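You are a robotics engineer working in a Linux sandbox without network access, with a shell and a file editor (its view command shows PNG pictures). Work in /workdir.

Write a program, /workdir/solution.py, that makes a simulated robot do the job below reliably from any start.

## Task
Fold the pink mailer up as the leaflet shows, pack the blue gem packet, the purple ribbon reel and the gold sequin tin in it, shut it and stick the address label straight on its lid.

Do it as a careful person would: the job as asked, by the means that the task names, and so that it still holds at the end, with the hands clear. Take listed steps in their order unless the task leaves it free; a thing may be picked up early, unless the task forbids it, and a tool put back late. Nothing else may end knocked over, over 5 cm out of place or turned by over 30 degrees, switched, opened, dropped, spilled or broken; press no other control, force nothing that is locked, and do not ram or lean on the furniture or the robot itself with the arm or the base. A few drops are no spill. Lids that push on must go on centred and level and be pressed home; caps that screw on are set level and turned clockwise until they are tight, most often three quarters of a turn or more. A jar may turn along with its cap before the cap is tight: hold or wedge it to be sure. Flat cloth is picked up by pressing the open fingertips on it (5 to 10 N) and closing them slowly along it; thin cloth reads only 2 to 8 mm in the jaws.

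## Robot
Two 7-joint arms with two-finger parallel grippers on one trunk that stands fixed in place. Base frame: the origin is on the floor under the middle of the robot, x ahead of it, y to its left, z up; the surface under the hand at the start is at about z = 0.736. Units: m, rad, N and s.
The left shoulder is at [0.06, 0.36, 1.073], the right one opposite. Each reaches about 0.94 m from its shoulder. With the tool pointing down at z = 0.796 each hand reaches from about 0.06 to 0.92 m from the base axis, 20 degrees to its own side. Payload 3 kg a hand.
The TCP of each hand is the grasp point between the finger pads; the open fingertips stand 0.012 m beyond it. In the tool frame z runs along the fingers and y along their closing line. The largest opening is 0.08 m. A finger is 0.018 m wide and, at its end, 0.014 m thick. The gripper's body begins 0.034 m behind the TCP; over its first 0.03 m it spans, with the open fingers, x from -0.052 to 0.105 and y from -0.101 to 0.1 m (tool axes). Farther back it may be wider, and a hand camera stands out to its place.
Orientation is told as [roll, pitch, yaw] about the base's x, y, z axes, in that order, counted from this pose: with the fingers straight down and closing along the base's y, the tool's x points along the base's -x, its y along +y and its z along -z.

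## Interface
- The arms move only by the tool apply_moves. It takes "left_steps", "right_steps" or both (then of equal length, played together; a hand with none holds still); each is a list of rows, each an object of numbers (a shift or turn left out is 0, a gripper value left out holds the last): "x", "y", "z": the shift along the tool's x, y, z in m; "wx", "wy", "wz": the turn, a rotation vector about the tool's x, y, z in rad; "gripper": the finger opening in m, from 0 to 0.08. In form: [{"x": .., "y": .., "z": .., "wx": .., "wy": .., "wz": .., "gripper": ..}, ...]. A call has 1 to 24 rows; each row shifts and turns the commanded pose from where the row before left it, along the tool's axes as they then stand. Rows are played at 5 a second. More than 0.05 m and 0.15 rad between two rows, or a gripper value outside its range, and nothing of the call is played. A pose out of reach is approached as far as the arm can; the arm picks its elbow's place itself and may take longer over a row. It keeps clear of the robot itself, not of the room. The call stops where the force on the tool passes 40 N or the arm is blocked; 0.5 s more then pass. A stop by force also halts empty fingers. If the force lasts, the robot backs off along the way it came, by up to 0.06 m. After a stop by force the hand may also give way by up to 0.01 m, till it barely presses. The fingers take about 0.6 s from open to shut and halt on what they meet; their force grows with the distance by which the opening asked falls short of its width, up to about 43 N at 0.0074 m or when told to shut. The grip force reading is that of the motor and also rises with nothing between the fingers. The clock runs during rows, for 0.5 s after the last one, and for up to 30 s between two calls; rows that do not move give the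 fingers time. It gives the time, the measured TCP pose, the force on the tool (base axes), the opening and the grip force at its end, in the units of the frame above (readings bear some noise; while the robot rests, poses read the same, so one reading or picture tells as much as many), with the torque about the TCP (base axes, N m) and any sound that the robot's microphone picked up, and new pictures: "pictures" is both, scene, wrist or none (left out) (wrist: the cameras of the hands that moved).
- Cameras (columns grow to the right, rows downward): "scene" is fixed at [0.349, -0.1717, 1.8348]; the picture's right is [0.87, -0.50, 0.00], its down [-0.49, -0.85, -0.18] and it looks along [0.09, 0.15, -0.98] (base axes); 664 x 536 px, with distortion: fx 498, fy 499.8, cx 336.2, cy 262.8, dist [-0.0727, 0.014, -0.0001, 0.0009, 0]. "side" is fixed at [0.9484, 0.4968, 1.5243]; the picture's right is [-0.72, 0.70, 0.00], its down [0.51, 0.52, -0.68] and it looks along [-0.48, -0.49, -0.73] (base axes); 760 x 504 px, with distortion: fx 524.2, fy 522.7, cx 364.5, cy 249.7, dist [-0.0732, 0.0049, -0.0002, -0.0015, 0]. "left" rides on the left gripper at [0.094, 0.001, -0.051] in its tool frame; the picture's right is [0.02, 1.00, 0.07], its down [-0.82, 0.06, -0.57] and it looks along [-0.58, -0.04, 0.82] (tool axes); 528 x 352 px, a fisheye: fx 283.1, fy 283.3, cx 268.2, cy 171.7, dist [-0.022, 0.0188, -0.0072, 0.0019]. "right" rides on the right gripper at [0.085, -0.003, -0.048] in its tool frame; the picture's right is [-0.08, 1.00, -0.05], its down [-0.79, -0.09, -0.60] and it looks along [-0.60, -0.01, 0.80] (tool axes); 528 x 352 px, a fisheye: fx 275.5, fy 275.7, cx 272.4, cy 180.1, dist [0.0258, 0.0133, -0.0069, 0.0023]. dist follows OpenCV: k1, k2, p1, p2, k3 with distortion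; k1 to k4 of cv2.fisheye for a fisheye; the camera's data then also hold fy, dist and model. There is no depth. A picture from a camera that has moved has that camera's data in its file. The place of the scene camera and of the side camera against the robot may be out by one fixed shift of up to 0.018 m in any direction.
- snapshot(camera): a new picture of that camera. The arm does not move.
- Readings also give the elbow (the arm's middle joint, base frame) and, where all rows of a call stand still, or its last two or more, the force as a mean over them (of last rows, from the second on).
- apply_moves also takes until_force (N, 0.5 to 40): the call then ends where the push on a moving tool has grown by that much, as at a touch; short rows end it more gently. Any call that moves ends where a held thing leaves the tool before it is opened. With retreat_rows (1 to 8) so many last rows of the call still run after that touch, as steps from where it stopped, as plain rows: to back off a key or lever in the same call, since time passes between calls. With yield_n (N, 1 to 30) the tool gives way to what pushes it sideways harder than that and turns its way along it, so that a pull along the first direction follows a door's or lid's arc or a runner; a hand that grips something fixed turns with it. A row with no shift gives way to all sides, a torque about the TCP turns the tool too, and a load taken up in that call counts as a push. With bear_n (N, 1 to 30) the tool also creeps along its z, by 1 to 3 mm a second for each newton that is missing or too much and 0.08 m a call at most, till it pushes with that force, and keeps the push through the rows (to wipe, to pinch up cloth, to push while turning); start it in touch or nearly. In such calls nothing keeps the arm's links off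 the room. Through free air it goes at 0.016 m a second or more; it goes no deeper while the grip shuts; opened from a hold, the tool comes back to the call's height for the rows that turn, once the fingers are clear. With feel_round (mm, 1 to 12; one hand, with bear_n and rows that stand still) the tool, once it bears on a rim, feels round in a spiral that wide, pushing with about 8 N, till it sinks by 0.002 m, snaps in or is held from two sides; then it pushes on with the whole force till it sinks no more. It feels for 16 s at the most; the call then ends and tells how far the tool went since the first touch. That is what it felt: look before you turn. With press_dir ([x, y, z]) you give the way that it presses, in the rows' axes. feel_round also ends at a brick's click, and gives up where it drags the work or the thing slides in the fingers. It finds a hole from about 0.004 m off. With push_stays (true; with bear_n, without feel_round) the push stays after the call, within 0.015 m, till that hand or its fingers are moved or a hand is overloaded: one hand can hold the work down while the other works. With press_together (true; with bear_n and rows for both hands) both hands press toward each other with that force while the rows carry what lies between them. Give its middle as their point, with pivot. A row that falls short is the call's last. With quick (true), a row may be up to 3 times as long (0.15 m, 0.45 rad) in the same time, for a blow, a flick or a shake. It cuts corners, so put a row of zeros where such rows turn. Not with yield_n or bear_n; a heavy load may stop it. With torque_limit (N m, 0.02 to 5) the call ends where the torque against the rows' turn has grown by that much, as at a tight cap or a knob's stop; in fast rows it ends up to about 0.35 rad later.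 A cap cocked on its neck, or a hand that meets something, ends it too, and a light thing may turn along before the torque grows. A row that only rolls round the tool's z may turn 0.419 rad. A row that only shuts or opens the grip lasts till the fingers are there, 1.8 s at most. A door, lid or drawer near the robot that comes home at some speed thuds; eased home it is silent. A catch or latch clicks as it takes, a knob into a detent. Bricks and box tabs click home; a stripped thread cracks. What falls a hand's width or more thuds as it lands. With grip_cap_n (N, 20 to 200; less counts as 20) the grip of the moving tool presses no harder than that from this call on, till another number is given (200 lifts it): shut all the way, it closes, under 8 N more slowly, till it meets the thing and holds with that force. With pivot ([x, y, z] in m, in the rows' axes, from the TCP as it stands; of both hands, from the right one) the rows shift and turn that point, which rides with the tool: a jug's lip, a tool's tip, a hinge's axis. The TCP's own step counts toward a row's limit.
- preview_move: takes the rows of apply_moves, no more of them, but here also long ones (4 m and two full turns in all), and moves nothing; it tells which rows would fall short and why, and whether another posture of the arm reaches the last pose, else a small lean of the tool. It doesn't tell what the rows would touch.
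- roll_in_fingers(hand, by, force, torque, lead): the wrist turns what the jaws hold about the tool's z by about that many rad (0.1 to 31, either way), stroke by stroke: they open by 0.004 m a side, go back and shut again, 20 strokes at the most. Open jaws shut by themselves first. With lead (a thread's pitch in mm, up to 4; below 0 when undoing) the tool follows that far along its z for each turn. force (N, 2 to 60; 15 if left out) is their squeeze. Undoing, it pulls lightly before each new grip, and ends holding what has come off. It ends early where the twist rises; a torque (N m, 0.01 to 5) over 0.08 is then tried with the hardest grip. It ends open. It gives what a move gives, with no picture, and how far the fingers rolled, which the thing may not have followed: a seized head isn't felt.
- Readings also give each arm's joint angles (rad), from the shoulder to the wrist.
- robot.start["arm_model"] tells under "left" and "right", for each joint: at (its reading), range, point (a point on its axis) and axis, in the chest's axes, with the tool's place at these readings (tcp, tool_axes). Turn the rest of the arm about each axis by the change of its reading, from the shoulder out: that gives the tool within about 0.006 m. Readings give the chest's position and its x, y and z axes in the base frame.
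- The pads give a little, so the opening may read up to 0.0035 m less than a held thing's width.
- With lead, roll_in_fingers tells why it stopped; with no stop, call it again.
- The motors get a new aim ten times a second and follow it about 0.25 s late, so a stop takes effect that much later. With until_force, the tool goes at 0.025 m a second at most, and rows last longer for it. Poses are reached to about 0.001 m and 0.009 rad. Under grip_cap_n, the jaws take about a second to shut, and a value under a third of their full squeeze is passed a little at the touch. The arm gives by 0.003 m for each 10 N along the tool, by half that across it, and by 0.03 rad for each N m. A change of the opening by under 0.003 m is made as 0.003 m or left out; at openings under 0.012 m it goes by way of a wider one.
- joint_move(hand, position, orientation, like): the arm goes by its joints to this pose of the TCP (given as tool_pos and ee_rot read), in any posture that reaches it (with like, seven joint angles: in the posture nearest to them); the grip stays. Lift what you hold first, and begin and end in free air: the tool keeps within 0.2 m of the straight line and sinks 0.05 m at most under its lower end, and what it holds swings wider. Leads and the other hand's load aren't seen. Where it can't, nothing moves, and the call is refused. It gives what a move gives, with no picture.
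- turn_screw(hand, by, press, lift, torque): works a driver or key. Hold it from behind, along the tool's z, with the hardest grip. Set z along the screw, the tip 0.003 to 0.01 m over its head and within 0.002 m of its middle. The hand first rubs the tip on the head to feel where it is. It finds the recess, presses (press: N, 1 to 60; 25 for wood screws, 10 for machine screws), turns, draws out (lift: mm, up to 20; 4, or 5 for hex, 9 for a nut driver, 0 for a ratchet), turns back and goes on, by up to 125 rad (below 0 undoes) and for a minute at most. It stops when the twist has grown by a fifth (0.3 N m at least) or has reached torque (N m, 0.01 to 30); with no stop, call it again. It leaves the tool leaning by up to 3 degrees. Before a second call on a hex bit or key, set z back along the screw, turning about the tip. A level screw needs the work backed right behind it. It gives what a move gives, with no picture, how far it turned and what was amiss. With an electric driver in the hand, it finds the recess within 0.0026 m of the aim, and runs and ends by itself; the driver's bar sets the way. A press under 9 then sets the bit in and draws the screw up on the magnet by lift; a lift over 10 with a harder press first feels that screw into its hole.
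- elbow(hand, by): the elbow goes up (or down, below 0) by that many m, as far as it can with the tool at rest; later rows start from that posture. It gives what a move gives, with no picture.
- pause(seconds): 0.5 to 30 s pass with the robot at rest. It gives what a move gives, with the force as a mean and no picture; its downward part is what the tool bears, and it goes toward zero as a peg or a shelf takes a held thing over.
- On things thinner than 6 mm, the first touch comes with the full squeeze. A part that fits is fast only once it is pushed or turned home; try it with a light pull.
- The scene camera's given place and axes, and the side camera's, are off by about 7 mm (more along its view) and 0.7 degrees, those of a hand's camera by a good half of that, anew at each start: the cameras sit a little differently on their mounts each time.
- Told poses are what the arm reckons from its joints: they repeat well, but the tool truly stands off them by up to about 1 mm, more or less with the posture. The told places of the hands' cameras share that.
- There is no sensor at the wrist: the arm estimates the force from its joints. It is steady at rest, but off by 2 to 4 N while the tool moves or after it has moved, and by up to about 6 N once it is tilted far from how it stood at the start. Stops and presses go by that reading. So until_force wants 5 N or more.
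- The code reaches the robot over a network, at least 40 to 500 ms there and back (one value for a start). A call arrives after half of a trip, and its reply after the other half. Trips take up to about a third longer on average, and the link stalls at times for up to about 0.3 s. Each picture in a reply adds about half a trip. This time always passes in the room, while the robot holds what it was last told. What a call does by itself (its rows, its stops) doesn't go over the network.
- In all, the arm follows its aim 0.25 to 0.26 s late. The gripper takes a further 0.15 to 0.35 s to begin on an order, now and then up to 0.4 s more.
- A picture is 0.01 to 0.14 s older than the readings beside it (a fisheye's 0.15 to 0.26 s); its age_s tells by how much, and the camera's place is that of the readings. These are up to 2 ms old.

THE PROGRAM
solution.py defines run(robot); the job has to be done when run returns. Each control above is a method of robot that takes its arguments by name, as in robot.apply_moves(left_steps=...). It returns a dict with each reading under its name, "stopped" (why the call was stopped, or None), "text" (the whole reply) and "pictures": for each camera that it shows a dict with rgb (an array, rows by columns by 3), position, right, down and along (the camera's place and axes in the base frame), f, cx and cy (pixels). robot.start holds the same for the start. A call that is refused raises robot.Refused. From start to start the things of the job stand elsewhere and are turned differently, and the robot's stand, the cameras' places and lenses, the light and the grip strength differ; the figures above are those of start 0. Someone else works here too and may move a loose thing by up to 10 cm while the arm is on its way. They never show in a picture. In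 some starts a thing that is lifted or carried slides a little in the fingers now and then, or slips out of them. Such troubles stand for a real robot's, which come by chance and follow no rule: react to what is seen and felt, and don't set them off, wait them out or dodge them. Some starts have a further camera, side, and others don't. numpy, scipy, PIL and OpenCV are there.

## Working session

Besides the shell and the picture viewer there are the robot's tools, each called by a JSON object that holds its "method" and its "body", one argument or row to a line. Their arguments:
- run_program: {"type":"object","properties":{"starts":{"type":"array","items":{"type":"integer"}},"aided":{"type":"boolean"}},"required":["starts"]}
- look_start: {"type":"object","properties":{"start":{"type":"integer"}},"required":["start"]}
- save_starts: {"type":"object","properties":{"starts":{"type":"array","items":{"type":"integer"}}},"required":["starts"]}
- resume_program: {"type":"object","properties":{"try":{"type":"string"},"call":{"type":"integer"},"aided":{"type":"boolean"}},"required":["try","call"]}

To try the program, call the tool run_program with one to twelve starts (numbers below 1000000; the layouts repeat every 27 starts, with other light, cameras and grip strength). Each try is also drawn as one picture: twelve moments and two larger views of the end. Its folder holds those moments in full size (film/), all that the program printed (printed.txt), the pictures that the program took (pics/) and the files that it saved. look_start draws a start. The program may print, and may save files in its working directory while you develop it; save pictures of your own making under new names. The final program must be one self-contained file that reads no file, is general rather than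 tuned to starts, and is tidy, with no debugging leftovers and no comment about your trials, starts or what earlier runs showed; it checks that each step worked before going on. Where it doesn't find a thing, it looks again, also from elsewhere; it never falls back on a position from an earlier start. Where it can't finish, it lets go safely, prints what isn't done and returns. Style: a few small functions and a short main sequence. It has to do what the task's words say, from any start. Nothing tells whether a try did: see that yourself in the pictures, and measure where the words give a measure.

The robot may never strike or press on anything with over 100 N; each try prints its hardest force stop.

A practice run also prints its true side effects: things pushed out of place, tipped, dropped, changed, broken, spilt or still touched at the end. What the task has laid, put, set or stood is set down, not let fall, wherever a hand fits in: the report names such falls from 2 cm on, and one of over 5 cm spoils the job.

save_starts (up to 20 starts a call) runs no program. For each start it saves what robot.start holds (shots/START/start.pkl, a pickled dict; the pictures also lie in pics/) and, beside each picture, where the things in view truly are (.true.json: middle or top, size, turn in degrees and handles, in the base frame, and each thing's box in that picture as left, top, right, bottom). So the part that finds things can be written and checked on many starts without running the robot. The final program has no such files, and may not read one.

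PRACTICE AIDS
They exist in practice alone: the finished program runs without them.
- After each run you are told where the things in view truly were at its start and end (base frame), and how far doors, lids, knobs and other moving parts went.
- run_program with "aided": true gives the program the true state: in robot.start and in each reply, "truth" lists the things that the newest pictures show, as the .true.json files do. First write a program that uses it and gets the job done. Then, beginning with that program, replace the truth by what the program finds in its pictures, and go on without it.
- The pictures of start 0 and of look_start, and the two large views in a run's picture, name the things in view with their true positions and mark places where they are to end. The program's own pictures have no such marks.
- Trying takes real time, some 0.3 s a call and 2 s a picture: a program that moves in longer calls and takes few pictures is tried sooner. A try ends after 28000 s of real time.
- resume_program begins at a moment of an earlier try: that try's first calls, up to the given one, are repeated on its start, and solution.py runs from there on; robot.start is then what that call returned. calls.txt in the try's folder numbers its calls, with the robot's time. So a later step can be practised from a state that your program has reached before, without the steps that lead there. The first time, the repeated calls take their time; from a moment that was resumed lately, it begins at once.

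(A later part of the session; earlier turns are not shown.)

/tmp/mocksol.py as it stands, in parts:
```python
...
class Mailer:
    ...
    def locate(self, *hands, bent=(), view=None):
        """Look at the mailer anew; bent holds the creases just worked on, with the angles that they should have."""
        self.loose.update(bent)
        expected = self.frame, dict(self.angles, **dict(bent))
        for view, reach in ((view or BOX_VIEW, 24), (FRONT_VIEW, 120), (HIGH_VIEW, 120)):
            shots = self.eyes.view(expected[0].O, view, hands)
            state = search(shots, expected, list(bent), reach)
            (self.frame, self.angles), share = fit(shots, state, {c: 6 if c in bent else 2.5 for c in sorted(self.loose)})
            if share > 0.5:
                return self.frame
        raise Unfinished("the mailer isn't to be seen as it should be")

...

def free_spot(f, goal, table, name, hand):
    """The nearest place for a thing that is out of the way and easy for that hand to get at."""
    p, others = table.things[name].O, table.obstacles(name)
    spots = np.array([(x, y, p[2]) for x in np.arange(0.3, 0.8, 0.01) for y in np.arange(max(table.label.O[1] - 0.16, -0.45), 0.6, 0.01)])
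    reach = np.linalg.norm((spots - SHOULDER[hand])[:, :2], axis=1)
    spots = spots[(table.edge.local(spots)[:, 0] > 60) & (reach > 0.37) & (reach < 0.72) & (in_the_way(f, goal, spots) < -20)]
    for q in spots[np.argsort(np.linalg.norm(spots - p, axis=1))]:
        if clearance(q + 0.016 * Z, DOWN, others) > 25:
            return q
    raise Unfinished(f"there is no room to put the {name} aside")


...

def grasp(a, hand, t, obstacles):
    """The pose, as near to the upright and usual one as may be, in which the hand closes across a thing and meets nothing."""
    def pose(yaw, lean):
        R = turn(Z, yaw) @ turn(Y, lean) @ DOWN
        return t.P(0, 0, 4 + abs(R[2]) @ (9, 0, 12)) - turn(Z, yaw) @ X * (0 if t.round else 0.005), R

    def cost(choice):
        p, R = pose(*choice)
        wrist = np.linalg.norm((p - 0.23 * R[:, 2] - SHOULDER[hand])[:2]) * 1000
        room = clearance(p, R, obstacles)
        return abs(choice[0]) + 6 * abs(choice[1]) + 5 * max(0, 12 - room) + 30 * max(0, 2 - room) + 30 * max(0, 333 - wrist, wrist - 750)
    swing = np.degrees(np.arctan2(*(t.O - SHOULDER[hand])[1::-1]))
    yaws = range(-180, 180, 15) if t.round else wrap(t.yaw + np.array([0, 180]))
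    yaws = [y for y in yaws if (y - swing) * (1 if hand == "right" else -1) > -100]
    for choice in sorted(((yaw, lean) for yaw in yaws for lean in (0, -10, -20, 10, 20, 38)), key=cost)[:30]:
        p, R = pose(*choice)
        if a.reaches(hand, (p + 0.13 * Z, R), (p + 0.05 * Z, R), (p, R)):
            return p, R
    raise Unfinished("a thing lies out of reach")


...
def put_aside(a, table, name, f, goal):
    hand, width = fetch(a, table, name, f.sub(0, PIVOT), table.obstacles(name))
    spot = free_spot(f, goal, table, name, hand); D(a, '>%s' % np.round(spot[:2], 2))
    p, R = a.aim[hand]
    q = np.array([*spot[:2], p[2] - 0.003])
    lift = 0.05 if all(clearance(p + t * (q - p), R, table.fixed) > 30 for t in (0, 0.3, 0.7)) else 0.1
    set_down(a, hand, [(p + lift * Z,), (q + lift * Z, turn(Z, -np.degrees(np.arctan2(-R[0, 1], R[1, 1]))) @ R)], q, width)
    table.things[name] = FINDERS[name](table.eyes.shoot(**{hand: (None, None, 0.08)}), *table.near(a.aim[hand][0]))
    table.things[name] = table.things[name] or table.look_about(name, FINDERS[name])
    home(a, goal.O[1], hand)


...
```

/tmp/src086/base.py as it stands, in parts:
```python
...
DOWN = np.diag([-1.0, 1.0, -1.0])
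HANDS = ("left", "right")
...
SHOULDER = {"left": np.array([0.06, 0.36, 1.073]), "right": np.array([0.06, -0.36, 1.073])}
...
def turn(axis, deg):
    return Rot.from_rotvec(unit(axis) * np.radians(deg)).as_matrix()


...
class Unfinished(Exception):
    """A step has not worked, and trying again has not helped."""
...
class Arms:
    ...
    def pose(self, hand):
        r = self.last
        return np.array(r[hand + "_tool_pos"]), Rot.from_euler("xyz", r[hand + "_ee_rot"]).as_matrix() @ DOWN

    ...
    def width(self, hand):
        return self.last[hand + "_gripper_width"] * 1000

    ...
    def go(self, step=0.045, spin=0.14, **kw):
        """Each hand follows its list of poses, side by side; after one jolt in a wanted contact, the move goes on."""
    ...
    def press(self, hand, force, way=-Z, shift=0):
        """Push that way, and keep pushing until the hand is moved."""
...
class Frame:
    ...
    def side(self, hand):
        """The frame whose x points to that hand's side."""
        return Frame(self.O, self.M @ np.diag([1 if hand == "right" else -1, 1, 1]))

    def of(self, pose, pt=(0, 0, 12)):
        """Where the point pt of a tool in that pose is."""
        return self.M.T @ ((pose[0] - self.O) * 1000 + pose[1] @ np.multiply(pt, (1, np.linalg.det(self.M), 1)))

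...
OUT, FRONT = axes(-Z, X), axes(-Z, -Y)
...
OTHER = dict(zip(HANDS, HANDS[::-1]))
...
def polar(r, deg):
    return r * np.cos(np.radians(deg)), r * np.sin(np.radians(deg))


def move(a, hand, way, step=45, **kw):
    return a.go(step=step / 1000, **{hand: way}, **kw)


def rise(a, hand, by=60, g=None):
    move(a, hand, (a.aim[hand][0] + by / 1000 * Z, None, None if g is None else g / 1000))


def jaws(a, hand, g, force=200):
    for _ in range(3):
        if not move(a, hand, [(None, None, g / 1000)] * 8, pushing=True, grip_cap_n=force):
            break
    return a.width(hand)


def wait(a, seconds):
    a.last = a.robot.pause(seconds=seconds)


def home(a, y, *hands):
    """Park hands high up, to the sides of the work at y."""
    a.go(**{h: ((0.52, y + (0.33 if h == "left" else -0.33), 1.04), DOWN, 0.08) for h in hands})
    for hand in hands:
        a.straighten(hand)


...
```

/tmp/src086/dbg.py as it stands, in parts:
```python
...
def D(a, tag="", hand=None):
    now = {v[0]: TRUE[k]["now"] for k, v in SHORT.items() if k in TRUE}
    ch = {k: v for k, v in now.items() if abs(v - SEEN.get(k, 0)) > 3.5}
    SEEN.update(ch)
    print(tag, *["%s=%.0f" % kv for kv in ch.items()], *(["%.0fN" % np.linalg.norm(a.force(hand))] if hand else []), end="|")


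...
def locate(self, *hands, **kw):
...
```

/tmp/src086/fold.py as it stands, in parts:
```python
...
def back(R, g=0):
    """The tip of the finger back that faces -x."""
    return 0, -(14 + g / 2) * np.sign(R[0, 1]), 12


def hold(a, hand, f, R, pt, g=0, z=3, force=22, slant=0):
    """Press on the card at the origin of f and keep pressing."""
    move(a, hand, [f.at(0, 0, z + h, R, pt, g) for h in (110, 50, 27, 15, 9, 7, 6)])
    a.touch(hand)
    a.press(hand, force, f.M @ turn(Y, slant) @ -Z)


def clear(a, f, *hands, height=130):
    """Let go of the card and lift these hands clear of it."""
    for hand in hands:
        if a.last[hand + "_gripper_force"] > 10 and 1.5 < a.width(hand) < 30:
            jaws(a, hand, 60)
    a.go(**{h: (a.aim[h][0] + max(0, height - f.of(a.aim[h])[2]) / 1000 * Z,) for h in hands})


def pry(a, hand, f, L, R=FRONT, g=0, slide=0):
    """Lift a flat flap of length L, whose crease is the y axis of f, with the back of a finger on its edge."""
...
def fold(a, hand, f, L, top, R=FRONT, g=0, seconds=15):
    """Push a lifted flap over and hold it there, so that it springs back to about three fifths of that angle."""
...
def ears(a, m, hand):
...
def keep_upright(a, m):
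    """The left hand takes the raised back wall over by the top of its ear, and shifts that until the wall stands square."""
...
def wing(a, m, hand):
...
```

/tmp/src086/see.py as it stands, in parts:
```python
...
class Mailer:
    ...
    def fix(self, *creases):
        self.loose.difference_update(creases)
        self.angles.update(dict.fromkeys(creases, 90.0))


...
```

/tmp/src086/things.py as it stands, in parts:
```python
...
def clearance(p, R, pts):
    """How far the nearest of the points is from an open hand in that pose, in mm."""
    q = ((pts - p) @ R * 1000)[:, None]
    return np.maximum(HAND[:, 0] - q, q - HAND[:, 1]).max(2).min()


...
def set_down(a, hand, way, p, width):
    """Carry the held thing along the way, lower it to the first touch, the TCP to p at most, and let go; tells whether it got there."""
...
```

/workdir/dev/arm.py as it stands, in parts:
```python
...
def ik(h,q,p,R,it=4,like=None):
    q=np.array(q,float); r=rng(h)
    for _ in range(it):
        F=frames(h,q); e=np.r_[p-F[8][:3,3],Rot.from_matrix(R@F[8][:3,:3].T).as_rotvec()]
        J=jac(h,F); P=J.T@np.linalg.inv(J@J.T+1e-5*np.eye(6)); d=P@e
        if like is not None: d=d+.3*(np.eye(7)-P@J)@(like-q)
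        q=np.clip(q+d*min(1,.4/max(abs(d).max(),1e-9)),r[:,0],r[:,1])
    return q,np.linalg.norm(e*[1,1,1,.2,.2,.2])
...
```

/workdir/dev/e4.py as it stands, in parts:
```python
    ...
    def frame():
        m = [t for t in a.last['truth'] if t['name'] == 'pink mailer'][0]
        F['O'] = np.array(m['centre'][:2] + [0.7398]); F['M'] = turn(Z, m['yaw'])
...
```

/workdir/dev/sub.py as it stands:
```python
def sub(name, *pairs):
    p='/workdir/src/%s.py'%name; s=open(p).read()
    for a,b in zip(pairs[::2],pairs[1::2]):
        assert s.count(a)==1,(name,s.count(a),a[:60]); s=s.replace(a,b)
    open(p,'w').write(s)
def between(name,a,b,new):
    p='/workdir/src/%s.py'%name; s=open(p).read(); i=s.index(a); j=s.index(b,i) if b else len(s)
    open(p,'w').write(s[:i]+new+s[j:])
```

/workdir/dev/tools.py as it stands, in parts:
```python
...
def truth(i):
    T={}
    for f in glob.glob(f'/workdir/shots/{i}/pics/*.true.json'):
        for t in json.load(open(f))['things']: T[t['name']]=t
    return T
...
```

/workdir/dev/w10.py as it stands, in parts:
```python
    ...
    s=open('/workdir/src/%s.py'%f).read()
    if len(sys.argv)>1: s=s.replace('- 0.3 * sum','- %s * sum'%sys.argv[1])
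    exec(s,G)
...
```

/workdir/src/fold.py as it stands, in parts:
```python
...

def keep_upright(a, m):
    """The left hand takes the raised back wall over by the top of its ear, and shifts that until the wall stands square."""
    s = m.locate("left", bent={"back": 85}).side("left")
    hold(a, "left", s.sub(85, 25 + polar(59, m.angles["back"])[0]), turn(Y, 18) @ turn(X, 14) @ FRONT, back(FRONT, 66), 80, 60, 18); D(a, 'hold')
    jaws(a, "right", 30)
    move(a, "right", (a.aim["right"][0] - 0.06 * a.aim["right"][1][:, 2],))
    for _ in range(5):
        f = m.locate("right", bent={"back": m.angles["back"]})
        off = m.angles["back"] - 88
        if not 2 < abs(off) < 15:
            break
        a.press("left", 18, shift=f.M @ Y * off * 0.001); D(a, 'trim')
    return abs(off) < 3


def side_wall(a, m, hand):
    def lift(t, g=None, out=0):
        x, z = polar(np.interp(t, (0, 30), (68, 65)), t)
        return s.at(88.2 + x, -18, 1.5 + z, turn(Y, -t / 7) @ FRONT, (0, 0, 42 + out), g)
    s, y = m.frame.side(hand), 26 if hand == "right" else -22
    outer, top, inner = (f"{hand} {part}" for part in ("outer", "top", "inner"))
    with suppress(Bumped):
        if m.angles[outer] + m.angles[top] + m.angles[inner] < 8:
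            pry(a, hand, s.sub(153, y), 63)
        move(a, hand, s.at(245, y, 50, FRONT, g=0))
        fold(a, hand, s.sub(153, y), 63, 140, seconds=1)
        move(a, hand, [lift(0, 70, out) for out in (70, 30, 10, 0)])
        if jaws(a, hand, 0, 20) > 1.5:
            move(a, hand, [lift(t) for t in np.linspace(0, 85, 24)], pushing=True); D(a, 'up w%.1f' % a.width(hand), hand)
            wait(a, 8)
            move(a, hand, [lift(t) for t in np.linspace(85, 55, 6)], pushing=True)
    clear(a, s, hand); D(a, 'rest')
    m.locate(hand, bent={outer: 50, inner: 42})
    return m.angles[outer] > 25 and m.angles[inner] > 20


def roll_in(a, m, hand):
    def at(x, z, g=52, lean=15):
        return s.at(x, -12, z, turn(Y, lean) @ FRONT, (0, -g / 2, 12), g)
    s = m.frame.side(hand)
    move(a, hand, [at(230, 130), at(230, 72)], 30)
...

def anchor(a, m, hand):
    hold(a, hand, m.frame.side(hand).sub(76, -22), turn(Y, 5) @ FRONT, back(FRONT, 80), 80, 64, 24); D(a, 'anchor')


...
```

```bash
cd /workdir && python3 - <<'E'
import sys; sys.path.insert(0,'dev')
from sub import *
sub('see','- 0.3 * sum','- 0.8 * sum','if share > 0.5:','if share > 0.55:')
between('fold','def keep_upright','def anchor','''def keep_upright(a, m):
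    """The left hand takes the raised back wall over by the top of its ear."""
    s = m.locate("left", bent={"back": 85}).side("left")
    hold(a, "left", s.sub(85, 25 + polar(59, m.angles["back"])[0]), turn(Y, 18) @ turn(X, 14) @ FRONT, back(FRONT, 66), 80, 60, 18); D(a, 'hold')
    jaws(a, "right", 30)
    move(a, "right", (a.aim["right"][0] - 0.06 * a.aim["right"][1][:, 2],))
    return square_up(a, m)


def square_up(a, m):
    """Shift the held ear until the back wall leans out just enough for the side wall to pass the lid's wing."""
    for _ in range(5):
        f = m.locate("right", bent={"back": m.angles["back"]})
        off = m.angles["back"] - 86.5
        if not 1.5 < abs(off) < 15:
            break
        a.press("left", 18, shift=f.M @ Y * off * 0.001); D(a, 'trim%.0f' % off)
    return abs(off) < 3


def side_wall(a, m, hand):
    def lift(t, g=None, out=0):
        x, z = polar(np.interp(t, (0, 30), (68, 65)), t)
        return m.frame.side(hand).at(88.2 + x, -18, 1.5 + z, turn(Y, -t / 7) @ FRONT, (0, 0, 42 + out), g)
    s, y = m.frame.side(hand), 26 if hand == "right" else -22
    outer, inner = hand + " outer", hand + " inner"
    start = m.angles[outer] if m.angles[outer] > 15 else 0
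    with suppress(Bumped):
        if m.angles[outer] + m.angles[inner] < 10:
            pry(a, hand, s.sub(153, y), 63)
        if not start:
            move(a, hand, s.at(245, y, 50, FRONT, g=0))
            fold(a, hand, s.sub(153, y), 63, 140, seconds=1)
            m.angles[inner] = 75
            m.loose.add(inner)
        if hand == "right":
            square_up(a, m)
        move(a, hand, [lift(start, 70, out) for out in (70, 30, 10, 0)])
        if jaws(a, hand, 0, 20) > 1.5:
            move(a, hand, [lift(t) for t in np.linspace(start, 85, 24)], pushing=True); D(a, 'up w%.1f' % a.width(hand), hand)
            wait(a, 8)
            move(a, hand, [lift(t) for t in np.linspace(85, 55, 6)], pushing=True)
    clear(a, s, hand); D(a, 'rest')
    m.locate(hand, bent={outer: 47, inner: 44})
    return m.angles[outer] > 38


def roll_in(a, m, hand):
    """One finger stands the side wall up, while the other, as the jaws close, folds its inner half down over the ears."""
    def at(x, z, g=52):
        return s.at(x, -12, z, turn(Y, np.interp(g, (33, 52), (0, 15))) @ FRONT, (0, -g / 2, 12), g)
    s = m.frame.side(hand)
    move(a, hand, [at(230, 130), at(230, 72)], 30)
    move(a, hand, [at(128, 72), at(118, 55)], 5)
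    move(a, hand, at(90, 53), 3); D(a, 'in')
    move(a, hand, at(90, 35), 2, pushing=True)
    move(a, hand, [at(90, z, g) for z, g in np.linspace((35, 52), (26, 31), 7)], 1, pushing=True); D(a, 'down g%.0f' % a.width(hand), hand)
    for g in (24, 17, 11):
        move(a, hand, at(90, 26, g)[:2], 3, pushing=True)
        jaws(a, hand, g, 20)
    move(a, hand, at(90, 20, 11)[:2], 1, pushing=True)
    if a.width(hand) > 20 or not lock(a, hand, s):
        raise Unfinished(f"the {hand} wall's tab doesn't go into its slot")
    jaws(a, hand, 40)
    a.go(**{h: (a.aim[h][0] + 0.07 * Z,) for h in HANDS})
    m.fix(*(f"{hand} {part}" for part in ("outer", "top", "inner", "front ear", "back ear")))
    m.angles.update(front=89, back=89)
    m.locate(*HANDS)


def lock(a, hand, s):
    """Press the wall's top down with the palm, while the jaws guide its tab into the slot, until it clicks home."""
    def bear(*stages):
        for force, g in stages:
            move(a, hand, [(None, None, g)] + [(None,)] * 6, bear_n=force)
    clicks = a.clicks
    bear((12, None))
    rise(a, OTHER[hand], 30)
    for g, presses in [(0, 0), (9.5, 3)] + [(9.3, 5), (0, 12), (9.6, 5)] * 3:
        bear((8 if g else 5, None))
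        jaws(a, hand, g, 20)
        bear((21, None), *[(29, None)] * presses, (24, 0.014), (25, None)); D(a, 'z%.1f' % s.of(a.pose(hand))[2])
        if a.clicks > clicks or s.of(a.pose(hand))[2] < 17.3:
            bear((25, 0.018), (29, None), (29, None))
            return True


''')
E
./mk stub; SHOW=room python3 dev/mock.py 17 | head -24 | cut -c1-110; python3 - <<'E'
import json,numpy as np
L=[json.loads(l) for l in open('/workdir/runs/086_start44/log.txt')]
for i in range(30,46):
    r=L[i][2]; print(i,L[i][0],np.round(r.get('left_joint angles',0),2),r.get('left_ee_rot'))
E
```

```text
goal[0.5   0.045] 34 ('l', [0.08, -0.23, -0.08, 2.41, -0.02, 0.96, 0.01]) ('r', [0.33, -0.22, -0.19, 2.39, -0.
35 ('l', [0.42, -0.29, -0.43, 2.94, 0.12, 0.49, -1.76]) err 0
38 ('l', [0.72, 0.15, -0.52, 2.83, 0.99, 0.29, -2.43]) err 5
41 ('l', [0.59, 0.25, -0.47, 2.75, 1.26, 0.49, -2.76]) err 0
42 ('l', [0.57, 0.32, -0.44, 2.71, 1.36, 0.5, -2.84]) err 0
43 ('l', [0.57, 0.32, -0.44, 2.71, 1.36, 0.5, -2.84]) err 0
>[0.43 0.38] 44 ('l', [0.69, 0.37, -0.52, 2.58, 2.39, 0.15, -2.14]) err 0
45 ('l', [0.7, 0.47, -0.53, 2.56, 2.44, 0.22, -2.17]) err 0
46 ('l', [0.7, 0.47, -0.53, 2.56, 2.44, 0.22, -2.17]) err 0
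47 ('l', [0.48, -0.03, -0.26, 2.85, 1.37, -0.09, -1.16]) err 7
48 ('l', [0.48, -0.03, -0.26, 2.85, 1.37, -0.09, -1.16]) err 0
51 ('l', [-0.59, -0.26, 0.54, 2.4, 0.16, 0.97, -0.16]) err 39
53 ('l', [-0.02, -0.22, 0.01, 2.41, 0.0, 0.96, -0.0]) ('r', [0.33, -0.22, -0.19, 2.39, -0.05, 0.96, 0.17]) err
54 ('r', [0.42, 0.02, -0.09, 2.61, 0.0, 0.51, 0.33]) err 0
57 ('r', [0.42, 0.29, -0.07, 2.59, 0.07, 0.27, 0.28]) err 0
60 ('r', [0.4, 0.36, -0.05, 2.57, 0.08, 0.21, 0.27]) err 0
61 ('r', [0.39, 0.42, -0.04, 2.56, 0.09, 0.17, 0.27]) err 0
62 ('r', [0.39, 0.42, -0.04, 2.56, 0.09, 0.17, 0.27]) err 0
>[ 0.47 -0.29] 63 ('r', [0.27, 0.32, -0.07, 2.64, 0.12, 0.19, 0.08]) err 0
64 ('r', [0.24, 0.4, -0.04, 2.62, 0.14, 0.12, 0.07]) err 0
65 ('r', [0.24, 0.4, -0.04, 2.62, 0.14, 0.12, 0.07]) err 0
66 ('r', [0.33, 0.02, -0.16, 2.68, 0.01, 0.44, 0.16]) err 0
67 ('r', [0.33, 0.02, -0.16, 2.68, 0.01, 0.44, 0.16]) err 0
70 ('r', [0.33, -0.21, -0.16, 2.39, -0.04, 0.96, 0.19]) err 0
30 preview_move 0 None
31 apply_moves [ 0.31 -0.29 -0.29  2.94  0.19  0.5  -1.82] [0.0, -0.173, -1.689]
32 pause [ 0.31 -0.29 -0.29  2.94  0.19  0.51 -1.82] [-0.002, -0.173, -1.684]
33 snapshot 0 None
34 preview_move 0 None
35 apply_moves [ 1.68 -0.81 -1.79  2.77 -1.53  0.95 -3.59] [0.002, -0.173, 1.466]
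36 pause [ 1.68 -0.81 -1.79  2.77 -1.53  0.95 -3.59] [0.002, -0.173, 1.468]
37 snapshot 0 None
38 preview_move 0 None
39 preview_move 0 None
40 preview_move 0 None
41 apply_moves [ 1.89 -0.78 -1.89  2.73 -1.59  1.06 -3.44] [0.001, -0.344, 1.469]
42 apply_moves [ 1.95 -0.81 -1.98  2.71 -1.65  1.06 -3.4 ] [0.001, -0.344, 1.469]
43 apply_moves [ 1.95 -0.81 -1.98  2.71 -1.65  1.06 -3.4 ] [0.001, -0.344, 1.471]
44 apply_moves [ 1.74 -0.66 -1.74  2.79 -1.56  0.98 -3.64] [-0.007, -0.351, 1.298]
45 apply_moves [ 1.89 -0.73 -1.93  2.74 -1.68  0.99 -3.55] [-0.007, -0.351, 1.3]
```

```bash
cd /workdir && python3 - <<'E'
import sys; sys.path.insert(0,'dev')
from tools import *
from arm import *
for z in (.75,.79,.84,.88):
    print(z,[(r,round(float(q[3]),2),round(e*1000)) for r in (.34,.32,.31,.3,.29,.27,.25) for q,e in [ik('left',[0,-.2,0,2.6,0,.6,0],np.array([.06+r,.36,z]),np.diag([-1.,1,-1]),it=80)]])
o=[]
for i in range(27):
    T=truth(i)
    for n in ("blue gem packet","purple ribbon reel","gold sequin tin"):
        if n in T:
            c=T[n]['centre']; o.append((round(float(np.hypot(c[0]-.06,abs(c[1])-.36)),3),i,n[-4:],T[n]['yaw'] if 'gem' in n else ''))
o.sort(); print(o[:12],o[-6:])
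E
```

```text
0.75 [(0.34, 2.84, 0), (0.32, 2.89, 0), (0.31, 2.92, 0), (0.3, 2.95, 0), (0.29, 2.97, 0), (0.27, 3.03, 0), (0.25, 3.04, 26)]
0.79 [(0.34, 2.88, 0), (0.32, 2.94, 0), (0.31, 2.97, 0), (0.3, 3.0, 0), (0.29, 3.03, 0), (0.27, 3.04, 31), (0.25, 3.04, 72)]
0.84 [(0.34, 2.91, 0), (0.32, 2.97, 0), (0.31, 3.0, 0), (0.3, 3.03, 0), (0.29, 3.04, 18), (0.27, 3.04, 60), (0.25, 3.04, 108)]
0.88 [(0.34, 2.91, 0), (0.32, 2.98, 0), (0.31, 3.01, 0), (0.3, 3.04, 0), (0.29, 3.04, 20), (0.27, 3.04, 62), (0.25, 3.04, 109)]
[(0.276, 4, ' tin', ''), (0.283, 16, 'reel', ''), (0.285, 26, ' tin', ''), (0.305, 11, 'reel', ''), (0.308, 15, 'reel', ''), (0.321, 19, 'reel', ''), (0.328, 22, 'cket', -76.0), (0.329, 24, ' tin', ''), (0.33, 17, 'cket', -96.0), (0.331, 3, 'cket', -35.0), (0.331, 19, 'cket', 139.0), (0.341, 0, 'cket', 179.0)] [(0.667, 25, 'cket', -159.0), (0.668, 7, 'cket', 46.0), (0.675, 14, 'cket', 0.0), (0.698, 25, 'reel', ''), (0.705, 5, ' tin', ''), (0.748, 8, ' tin', '')]
```

```bash
cd /workdir && python3 - <<'E'
import sys; sys.path.insert(0,'dev')
from sub import *
sub('fold','''    if a.width(hand) > 20 or not lock(a, hand, s):
''','''    if a.width(hand) > 20 or not lock(a, hand, s):
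        rise(a, OTHER[hand])
        move(a, hand, [at(92, 26 + g / 5, g) for g in range(20, 81, 10)], 2)
''')
sub('things','''def grasp(a, hand, t, obstacles):''','''def heading(R):
    """How far a downward hand is turned from its usual stance."""
    return np.degrees(np.arctan2(-R[0, 1], R[1, 1]))


def swing(hand, p):
    """The direction from that hand's shoulder to p."""
    return np.degrees(np.arctan2(*(p - SHOULDER[hand])[1::-1]))


def grasp(a, hand, t, obstacles):''',
'''        return abs(choice[0]) + 6 * abs(choice[1]) + 5 * max(0, 12 - room) + 30 * max(0, 2 - room) + 30 * max(0, 333 - wrist, wrist - 750)
    swing = np.degrees(np.arctan2(*(t.O - SHOULDER[hand])[1::-1]))
''','''        return abs(choice[0]) + 6 * abs(choice[1]) + 5 * max(0, 12 - room) + 30 * max(0, 2 - room) + 30 * max(0, 316 - wrist, wrist - 750)
''',
'''if (y - swing) * (1 if hand == "right" else -1) > -100]''','''if (y - swing(hand, t.O)) * (1 if hand == "right" else -1) > -100 and abs(y - heading(a.aim[hand][1])) < 160]''',
'''    set_down(a, hand, [(p + lift * Z,), (q + lift * Z, turn(Z, -np.degrees(np.arctan2(-R[0, 1], R[1, 1]))) @ R)], q, width)''',
'''    set_down(a, hand, [(p + lift * Z,), (q + lift * Z, turned)], q, width)''',
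'''    spot = free_spot(f, goal, table, name, hand); D(a, '>%s' % np.round(spot[:2], 2))
    p, R = a.aim[hand]
''','''    p, R = a.aim[hand]
    spot, turned = free_spot(f, goal, table, name, hand, R); D(a, '>%s' % np.round(spot[:2], 2))
''',
'''def free_spot(f, goal, table, name, hand):
    """The nearest place for a thing that is out of the way and easy for that hand to get at."""''','''def free_spot(f, goal, table, name, hand, R):
    """The nearest place for a held thing that is out of the way and easy to get at, and the hand's axes there."""''',
'''        if clearance(q + 0.016 * Z, DOWN, others) > 25:
            return q
''','''        turned = turn(Z, swing(hand, q) - swing(hand, p)) @ R
        if np.linalg.norm(others - q, axis=1).min() > 0.075 and clearance(q + 0.016 * Z, turned, others) > 15:
            return q, turned
''')
E
./mk stub;  seq 0 26 | OMP_NUM_THREADS=1 BRIEF=1 xargs -P2 -n1 python3 dev/mock.py | sed -E 's/grip55,0//; s/\[\(.*\)\]//; s/drag[^ ]*//g'
```

```text
goal[0.45 0.03] >[0.56 0.36] >[0.43 0.36]   ['1'] []
goal[0.49  0.045] >[0.43 0.38]   ['0'] []
goal[0.47  0.105] >[0.55 0.44] >[0.43 0.44]   ['3'] [] room: 0.08l4;
goal[0.5   0.045] >[0.56 0.38] >[0.68 0.33]    ['2'] 
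goal[0.48 0.06] >[0.57 0.39]   ['4'] [] seq: 0.04r4;
goal[0.51  0.045] >[0.49 0.38] >[0.72 0.26]   ['5'] []
goal[0.56  0.045] >[0.65 0.38]   ['6'] []
goal[0.51  0.045] >[0.48 0.38] >[0.7  0.29]   ['7'] []
goal[0.54 0.12] >[0.51 0.45] >[0.61 0.45]   ['8'] 
goal[0.53 0.09] >[ 0.49 -0.24] >[0.48 0.42] >[0.71 0.36]   ['9'] []
goal[0.56 0.12] >[0.46 0.45] >[0.74 0.38]    ['10'] []
goal[0.42 0.06] >[0.63 0.31] >[0.43 0.39]   ['11']  room: 0.06l4; ears l: 0.04l4; wing r: 0.05l4; shut: 0.07l4 SHORT29@468;
goal[0.51  0.105] >[0.44 0.44] >[0.69 0.37]   ['12'] []
goal[0.53  0.045] >[0.71 0.3 ] >[0.51 0.38]   ['13'] 
goal[0.52  0.045] >[0.52 0.38] >[0.73 0.26]   ['14'] 
goal[0.5   0.045] >[0.67 0.34]   ['15'] []
goal[0.46  0.045] >[0.43 0.38] >[0.67 0.26]   ['16']  rib: 0.06r4;
goal[0.5   0.045] >[0.43 0.38] >[ 0.47 -0.29] >[0.69 0.29]   ['17'] [] room: 0.09l4;
goal[0.47  0.075] >[0.44 0.41] >[0.68 0.29]   ['18'] []
goal[0.49  0.045] >[0.54 0.38] >[0.43 0.38]   ['19'] [] room: 0.07l4; gem: 0.08r4;
goal[0.46 0.06] >[0.43 0.39] >[0.66 0.3 ]   ['20'] []
goal[0.5  0.09] >[0.5  0.42] >[0.41 0.48]    ['21'] []
goal[0.46  0.045] >[0.51 0.38] >[0.64 0.33]    ['22']  gem: 0.08r4;
goal[0.54 0.09] >[0.54 0.43] >[0.72 0.37]  grip46,6 ['23'] []
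goal[0.47  0.045] >[0.46 0.38] >[0.56 0.38]   ['24']  seq: 0.09r4;
goal[0.56 0.03] >[0.77 0.28] >[0.69 0.36]   ['25'] 
goal[0.5   0.045] >[0.68 0.3 ] >[ 0.34 -0.26]   ['26']  seq: 0.07r4;
```

```bash
cd /workdir && ./mk
```

```text
(no output)
```

{"method": "run_program", "body": {
  "starts": [79,62,32,44,31,70,53,49],
  "aided": true
}}

```text
start 79: the program ran to its end; ended at 1262 s after 558 calls; force stops 1, the hardest at 40 N; side effects: none; picture: runs/088_start79/film.png
truly, at the start (base frame, m): pink mailer middle [0.627, -0.224, 0.743], turned -25.0 degrees; blue gem packet middle [0.692, 0.145, 0.749], turned -159.0 degrees; pink mailer inside top [0.628, -0.22, 0.744], turned -25.0 degrees; purple ribbon reel middle [0.751, 0.26, 0.749], turned 21.0 degrees; gold sequin tin middle [0.524, -0.493, 0.749], turned 1.0 degrees; address label middle [0.63, -0.501, 0.816], turned -116.0 degrees; pink mailer left lid wing middle [0.607, -0.034, 0.743], turned to 0.0 degrees (shut 90.0, open 0.0); pink mailer left back ear middle [0.564, -0.105, 0.743], turned to 0.0 degrees (shut 90.0, open 0.0); pink mailer left inner wall middle [0.459, -0.144, 0.743], turned to -0.0 degrees (shut 90.0, open 0.0); pink mailer left wall top middle [0.489, -0.158, 0.743], turned to -0.0 degrees (shut 90.0, open 0.0); pink mailer left outer wall middle [0.519, -0.172, 0.743], turned to -0.0 degrees (shut 90.0, open 0.0); pink mailer front wall middle [0.592, -0.297, 0.743], turned to 0.0 degrees (shut 90.0, open 0.0); pink mailer left front ear middle [0.495, -0.25, 0.743], turned to -0.0 degrees (shut 90.0, open 0.0); pink mailer lid middle [0.697, -0.077, 0.743], turned to -0.0 degrees (shut 90.0, open 0.0); pink mailer tuck flap middle [0.73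, -0.008, 0.743], turned to -0.0 degrees (shut 90.0, open 0.0); label feeder middle [0.674, -0.522, 0.779], turned -116.0 degrees
truly, at the end (base frame, m): pink mailer middle [0.572, 0.041, 0.743], turned -93.0 degrees; blue gem packet middle [0.573, 0.007, 0.752], turned 177.0 degrees; pink mailer inside top [0.576, 0.041, 0.744], turned -93.0 degrees; purple ribbon reel middle [0.57, 0.07, 0.752], turned 19.0 degrees; gold sequin tin middle [0.57, 0.015, 0.767], turned -2.0 degrees; address label middle [0.571, 0.007, 0.803], turned -81.0 degrees; pink mailer right wall top middle [0.568, -0.044, 0.804], turned to 88.5 degrees (shut 90.0, open 0.0); pink mailer left wall top middle [0.576, 0.126, 0.804], turned to 90.1 degrees (shut 90.0, open 0.0); pink mailer right outer wall middle [0.568, -0.048, 0.773], turned to 89.5 degrees (shut 90.0, open 0.0); pink mailer right front ear middle [0.538, -0.043, 0.772], turned to 89.4 degrees (shut 90.0, open 0.0); pink mailer right inner wall middle [0.568, -0.041, 0.774], turned to 90.9 degrees (shut 90.0, open 0.0); pink mailer right lid wing middle [0.57, -0.035, 0.779], turned to 92.0 degrees (shut 90.0, open 0.0); pink mailer right back ear middle [0.596, -0.046, 0.771], turned to 89.5 degrees (shut 90.0, open 0.0); pink mailer left front ear middle [0.547, 0.127, 0.772], turned to 89.4 degrees (shut 90.0, open 0.0); pink mailer left outer wall middle [0.576, 0.129, 0.773], turned to 89.5 degrees (shut 90.0, open 0.0); pink mailer left inner wall middle [0.576, 0.122, 0.774], turned to 89.2 degrees (shut 90.0, open 0.0)
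truly, parts that move: pink mailer left lid wing turns from 90 (shut) to 0 (open) degrees: 0 at the start, 0 to 157 on the way, 93.5 at the end; pink mailer left back ear turns from 90 (shut) to 0 (open) degrees: 0 at the start, -0.1 to 149.2 on the way, 89.5 at the end; pink mailer left inner wall turns from 90 (shut) to 0 (open) degrees: -0 at the start, -0 to 141.1 on the way, 89.2 at the end; pink mailer left wall top turns from 90 (shut) to 0 (open) degrees: -0 at the start, -2.3 to 91.7 on the way, 90.1 at the end; pink mailer left outer wall turns from 90 (shut) to 0 (open) degrees: -0 at the start, -0 to 90.5 on the way, 89.5 at the end; pink mailer front wall turns from 90 (shut) to 0 (open) degrees: 0 at the start, 0 to 152.7 on the way, 89.3 at the end; pink mailer left front ear turns from 90 (shut) to 0 (open) degrees: -0 at the start, -51.1 to 153 on the way, 89.4 at the end; pink mailer lid turns from 90 (shut) to 0 (open) degrees: -0 at the start, -18.1 to 91.5 on the way, 91.5 at the end

# survey @0: 
# room @27: goal[0.56 0.03]|gem packet w41.3|>[0.69 0.36]|down3.1|drag43-64 1.9 1.6|
# F @73: pry-0.3 e0 F=15|[!84 stopped in row 5 (left hand): F 40 N] pry-0.3 e3 F=39| F=15|fold F=147 lfe=-27 rfe=-27 18N|> F=91 rfe=-51|
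# ears r @102: pry-0.1 e0 rfe=-27 rbe=23|pry-0.1 e1 rbe=46| rbe=20|fold rbe=150 2N|> rbe=90|sweep F=84 rfe=148|> rfe=87|
# ears l @132: pry0.2 e0 lbe=25|pry0.2 e1 lbe=50| lbe=22|fold lbe=149 3N|> lbe=89|sweep lfe=153|> lfe=91|
# B @162: pry0.1 e1 rt=14 ri=14|pry0.1 e1 ri=32| rt=1 ri=12|up B=52 9N|hold B=82|trim-5 B=86|
# side r @200: fold ro=6 rt=12 ri=131 3N|> ri=72|share0.61 <210 -6,0,-0.2>up w2.9 lbe=104 ro=0 rt=-2 ri=21 6N|rest ro=48 ri=43|
# roll r @220: in B=93 ro=87 rt=4 ri=94|down g31 rt=10 ri=139 2N|z19.4 lbe=89 rfe=92 rt=70 ri=104|[!245 heard: click] z17.6 rt=89 ri=90|anchor F=89 B=87|
# side l @264: pry-0.0 e0 lt=14 li=14|pry-0.0 e0 li=31| lt=1 li=12|fold lo=6 lt=11 li=133 4N|> li=73|up w2.9 lo=86 lt=-2 li=20 5N|rest lo=48 li=44|
# roll l @293: in lo=90 lt=5 li=89|down g31 lt=9 li=139 4N|[!306 left tool] z19.5 lt=70 li=106|z19.8|[!324 heard: click] z17.5 lt=92 li=89|anchor|
# gem @352: gem packet w41.3|down1.6|
# rib @378: missed|missed|ribbon reel w49.4|down2.5|
# seq @420: sequin tin w47.7|down7.0|
# wing l @446: wing lid=-6 lw=157|> lw=94|
# wing r @467: wing rw=155|> rw=92|
# tuck @483: bent lid=-18 tuck=82|> lid=-5 tuck=48|
# shut @494: over tuck=89| lid=12 tuck=114| lid=30 6N|[!500 left tool]  lid=57 6N| lid=86 tuck=93 8N|press lid=92 tuck=88|press|
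# label @512: grip55,0|w0.40|
END [0.572, 0.041, 0.743] -93.0 ('cket', [34, 3, 9], 0) ('reel', [-29, -4, 9], 0) (' tin', [26, -1, 24], 0) ('abel', [34, 1, 60], 3) 12.0 lw=94

start 62: the program ran to its end; ended at 1303 s after 571 calls; force stops 1, the hardest at 40 N; side effects: none; picture: runs/088_start62/film.png
truly, at the start (base frame, m): pink mailer middle [0.582, -0.005, 0.732], turned -111.0 degrees; blue gem packet middle [0.469, 0.192, 0.739], turned -4.0 degrees; pink mailer inside top [0.586, -0.007, 0.733], turned -111.0 degrees; purple ribbon reel middle [0.511, 0.264, 0.739], turned 86.0 degrees; gold sequin tin middle [0.788, -0.188, 0.738], turned -133.0 degrees; address label middle [0.516, -0.506, 0.806], turned -68.0 degrees; pink mailer right inner wall middle [0.515, -0.178, 0.732], turned to -0.0 degrees (shut 90.0, open 0.0); pink mailer right wall top middle [0.527, -0.148, 0.732], turned to -0.0 degrees (shut 90.0, open 0.0); pink mailer right back ear middle [0.618, -0.134, 0.732], turned to 0.0 degrees (shut 90.0, open 0.0); pink mailer right outer wall middle [0.539, -0.116, 0.732], turned to -0.0 degrees (shut 90.0, open 0.0); pink mailer right lid wing middle [0.698, -0.156, 0.732], turned to 0.0 degrees (shut 90.0, open 0.0); pink mailer left inner wall middle [0.649, 0.168, 0.732], turned to -0.0 degrees (shut 90.0, open 0.0); pink mailer left front ear middle [0.546, 0.124, 0.732], turned to -0.0 degrees (shut 90.0, open 0.0); pink mailer right front ear middle [0.468, -0.076, 0.732], turned to -0.0 degrees (shut 90.0, open 0.0); pink mailer left wall top middle [0.637, 0.137, 0.732], turned to -0.0 degrees (shut 90.0, open 0.0); pink mailer left outer wall middle [0.625, 0.106, 0.732], turned to -0.0 degrees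 (shut 90.0, open 0.0)
truly, at the end (base frame, m): pink mailer middle [0.577, 0.127, 0.732], turned -93.0 degrees; blue gem packet middle [0.577, 0.092, 0.742], turned -3.0 degrees; pink mailer inside top [0.581, 0.127, 0.733], turned -93.0 degrees; purple ribbon reel middle [0.573, 0.155, 0.742], turned 106.0 degrees; address label middle [0.58, 0.11, 0.793], turned -93.0 degrees; pink mailer left wall top middle [0.582, 0.213, 0.793], turned to 89.6 degrees (shut 90.0, open 0.0); pink mailer left front ear middle [0.552, 0.214, 0.761], turned to 89.4 degrees (shut 90.0, open 0.0); pink mailer left outer wall middle [0.582, 0.216, 0.763], turned to 89.5 degrees (shut 90.0, open 0.0); pink mailer left lid wing middle [0.583, 0.203, 0.769], turned to 94.3 degrees (shut 90.0, open 0.0); pink mailer left inner wall middle [0.581, 0.209, 0.763], turned to 89.8 degrees (shut 90.0, open 0.0); pink mailer left back ear middle [0.61, 0.211, 0.761], turned to 89.5 degrees (shut 90.0, open 0.0); label feeder middle [0.561, -0.489, 0.768], turned -68.0 degrees; pink mailer lid middle [0.577, 0.127, 0.791], turned to 91.5 degrees (shut 90.0, open 0.0); pink mailer front wall middle [0.525, 0.13, 0.762], turned to 89.3 degrees (shut 90.0, open 0.0); pink mailer tuck flap middle [0.528, 0.13, 0.761], turned to 88.1 degrees (shut 90.0, open 0.0); pink mailer back wall middle [0.628, 0.125, 0.763], turned to 91.1 degrees (shut 90.0, open 0.0)
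truly, parts that move: pink mailer right inner wall turns from 90 (shut) to 0 (open) degrees: -0 at the start, -0 to 139.9 on the way, 90.1 at the end; pink mailer right wall top turns from 90 (shut) to 0 (open) degrees: -0 at the start, -2.2 to 90 on the way, 89.2 at the end; pink mailer right back ear turns from 90 (shut) to 0 (open) degrees: 0 at the start, -0.1 to 149.2 on the way, 89.5 at the end; pink mailer right outer wall turns from 90 (shut) to 0 (open) degrees: -0 at the start, -0.4 to 90.5 on the way, 89.5 at the end; pink mailer right lid wing turns from 90 (shut) to 0 (open) degrees: 0 at the start, -1.4 to 154.5 on the way, 91.8 at the end; pink mailer left inner wall turns from 90 (shut) to 0 (open) degrees: -0 at the start, -0 to 140.9 on the way, 89.8 at the end; pink mailer left front ear turns from 90 (shut) to 0 (open) degrees: -0 at the start, -53.3 to 154.2 on the way, 89.4 at the end; pink mailer right front ear turns from 90 (shut) to 0 (open) degrees: -0 at the start, -53.3 to 152.2 on the way, 89.4 at the end

# survey @0: 
# room @28: goal[0.56 0.12]|ribbon reel w51.0|>[0.51 0.45]|down2.7|gem packet w40.6|>[0.61 0.45]|down3.1|drag0+21 2.2 1.4|
# F @92: pry-0.5 e0 F=15|pry-0.5 e2 F=42| F=17|fold F=148 lfe=-31 rfe=-31 16N|> F=92|
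# ears r @118: pry-0.4 e0 rbe=26|pry-0.4 e1 rbe=49| rbe=22|fold rbe=149 1N|> rbe=89|sweep F=86 rfe=152|> rfe=90|
# ears l @148: pry0.2 e0 lbe=25|pry0.2 e0 lbe=48| lbe=21|fold lbe=150 1N|> lbe=90|sweep lfe=154|> lfe=92|
# B @177: pry-0.3 e0 rt=14 ri=14|pry-0.3 e1 ri=33| rt=1 ri=13|up B=53 6N|hold B=85|
# side r @211: fold ro=6 rt=11 ri=132 2N|> ri=72|up w2.9 ro=1 rt=-2 ri=20 2N|rest ro=47 ri=44|
# roll r @231: in B=90 lbe=94 ro=90 rt=5 ri=90|down g32 rt=9 ri=139 4N|[!245 left tool] z19.3 lbe=90 rt=70 ri=106|[!256 heard: click] z17.1 rt=90 ri=90|anchor|
# side l @274: pry0.2 e0 lt=14 li=14|pry0.2 e0 li=30| lt=1 li=12|fold lo=6 lt=11 li=133 2N|> li=73|up w2.9 lo=86 lt=-2 li=20 6N|rest lo=48 li=44|
# roll l @303: in lo=90 lt=5 li=91|[!309 left tool] down g31 li=140 3N|[!314 left tool] [!322 stopped in row 2 (left hand): F 40 N] z19.6 lt=74 li=99|z19.8|z19.9 li=103|[!345 heard: click] z17.9 lt=91 li=89|anchor|
# gem @379: gem packet w40.6|down1.8|
# rib @405: ribbon reel w51.3|down4.3|
# seq @431: sequin tin w47.3|down8.3|
# wing l @457: wing lid=-6 lw=159|> lw=94|
# wing r @478: wing rw=154|> rw=92|<494 1,2,-0.5>
# tuck @494: bent lid=-17 tuck=81|> lid=-4 tuck=47|
# shut @505: over tuck=84| lid=12 tuck=113| lid=28 4N| lid=58 7N| lid=82 tuck=97 8N|[!513 left tool] press lid=91 tuck=88|press F=90|
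# label @524: grip55,0|w0.30|
END [0.577, 0.127, 0.732] -93.0 ('cket', [35, 2, 10], 0) ('reel', [-28, -5, 10], 0) (' tin', [23, -4, 26], 0) ('abel', [17, 4, 61], 3) 0.0 lw=94

start 32: the program ran to its end; ended at 1056 s after 514 calls; force stops 1, the hardest at 40 N; side effects: none; picture: runs/088_start32/film.png
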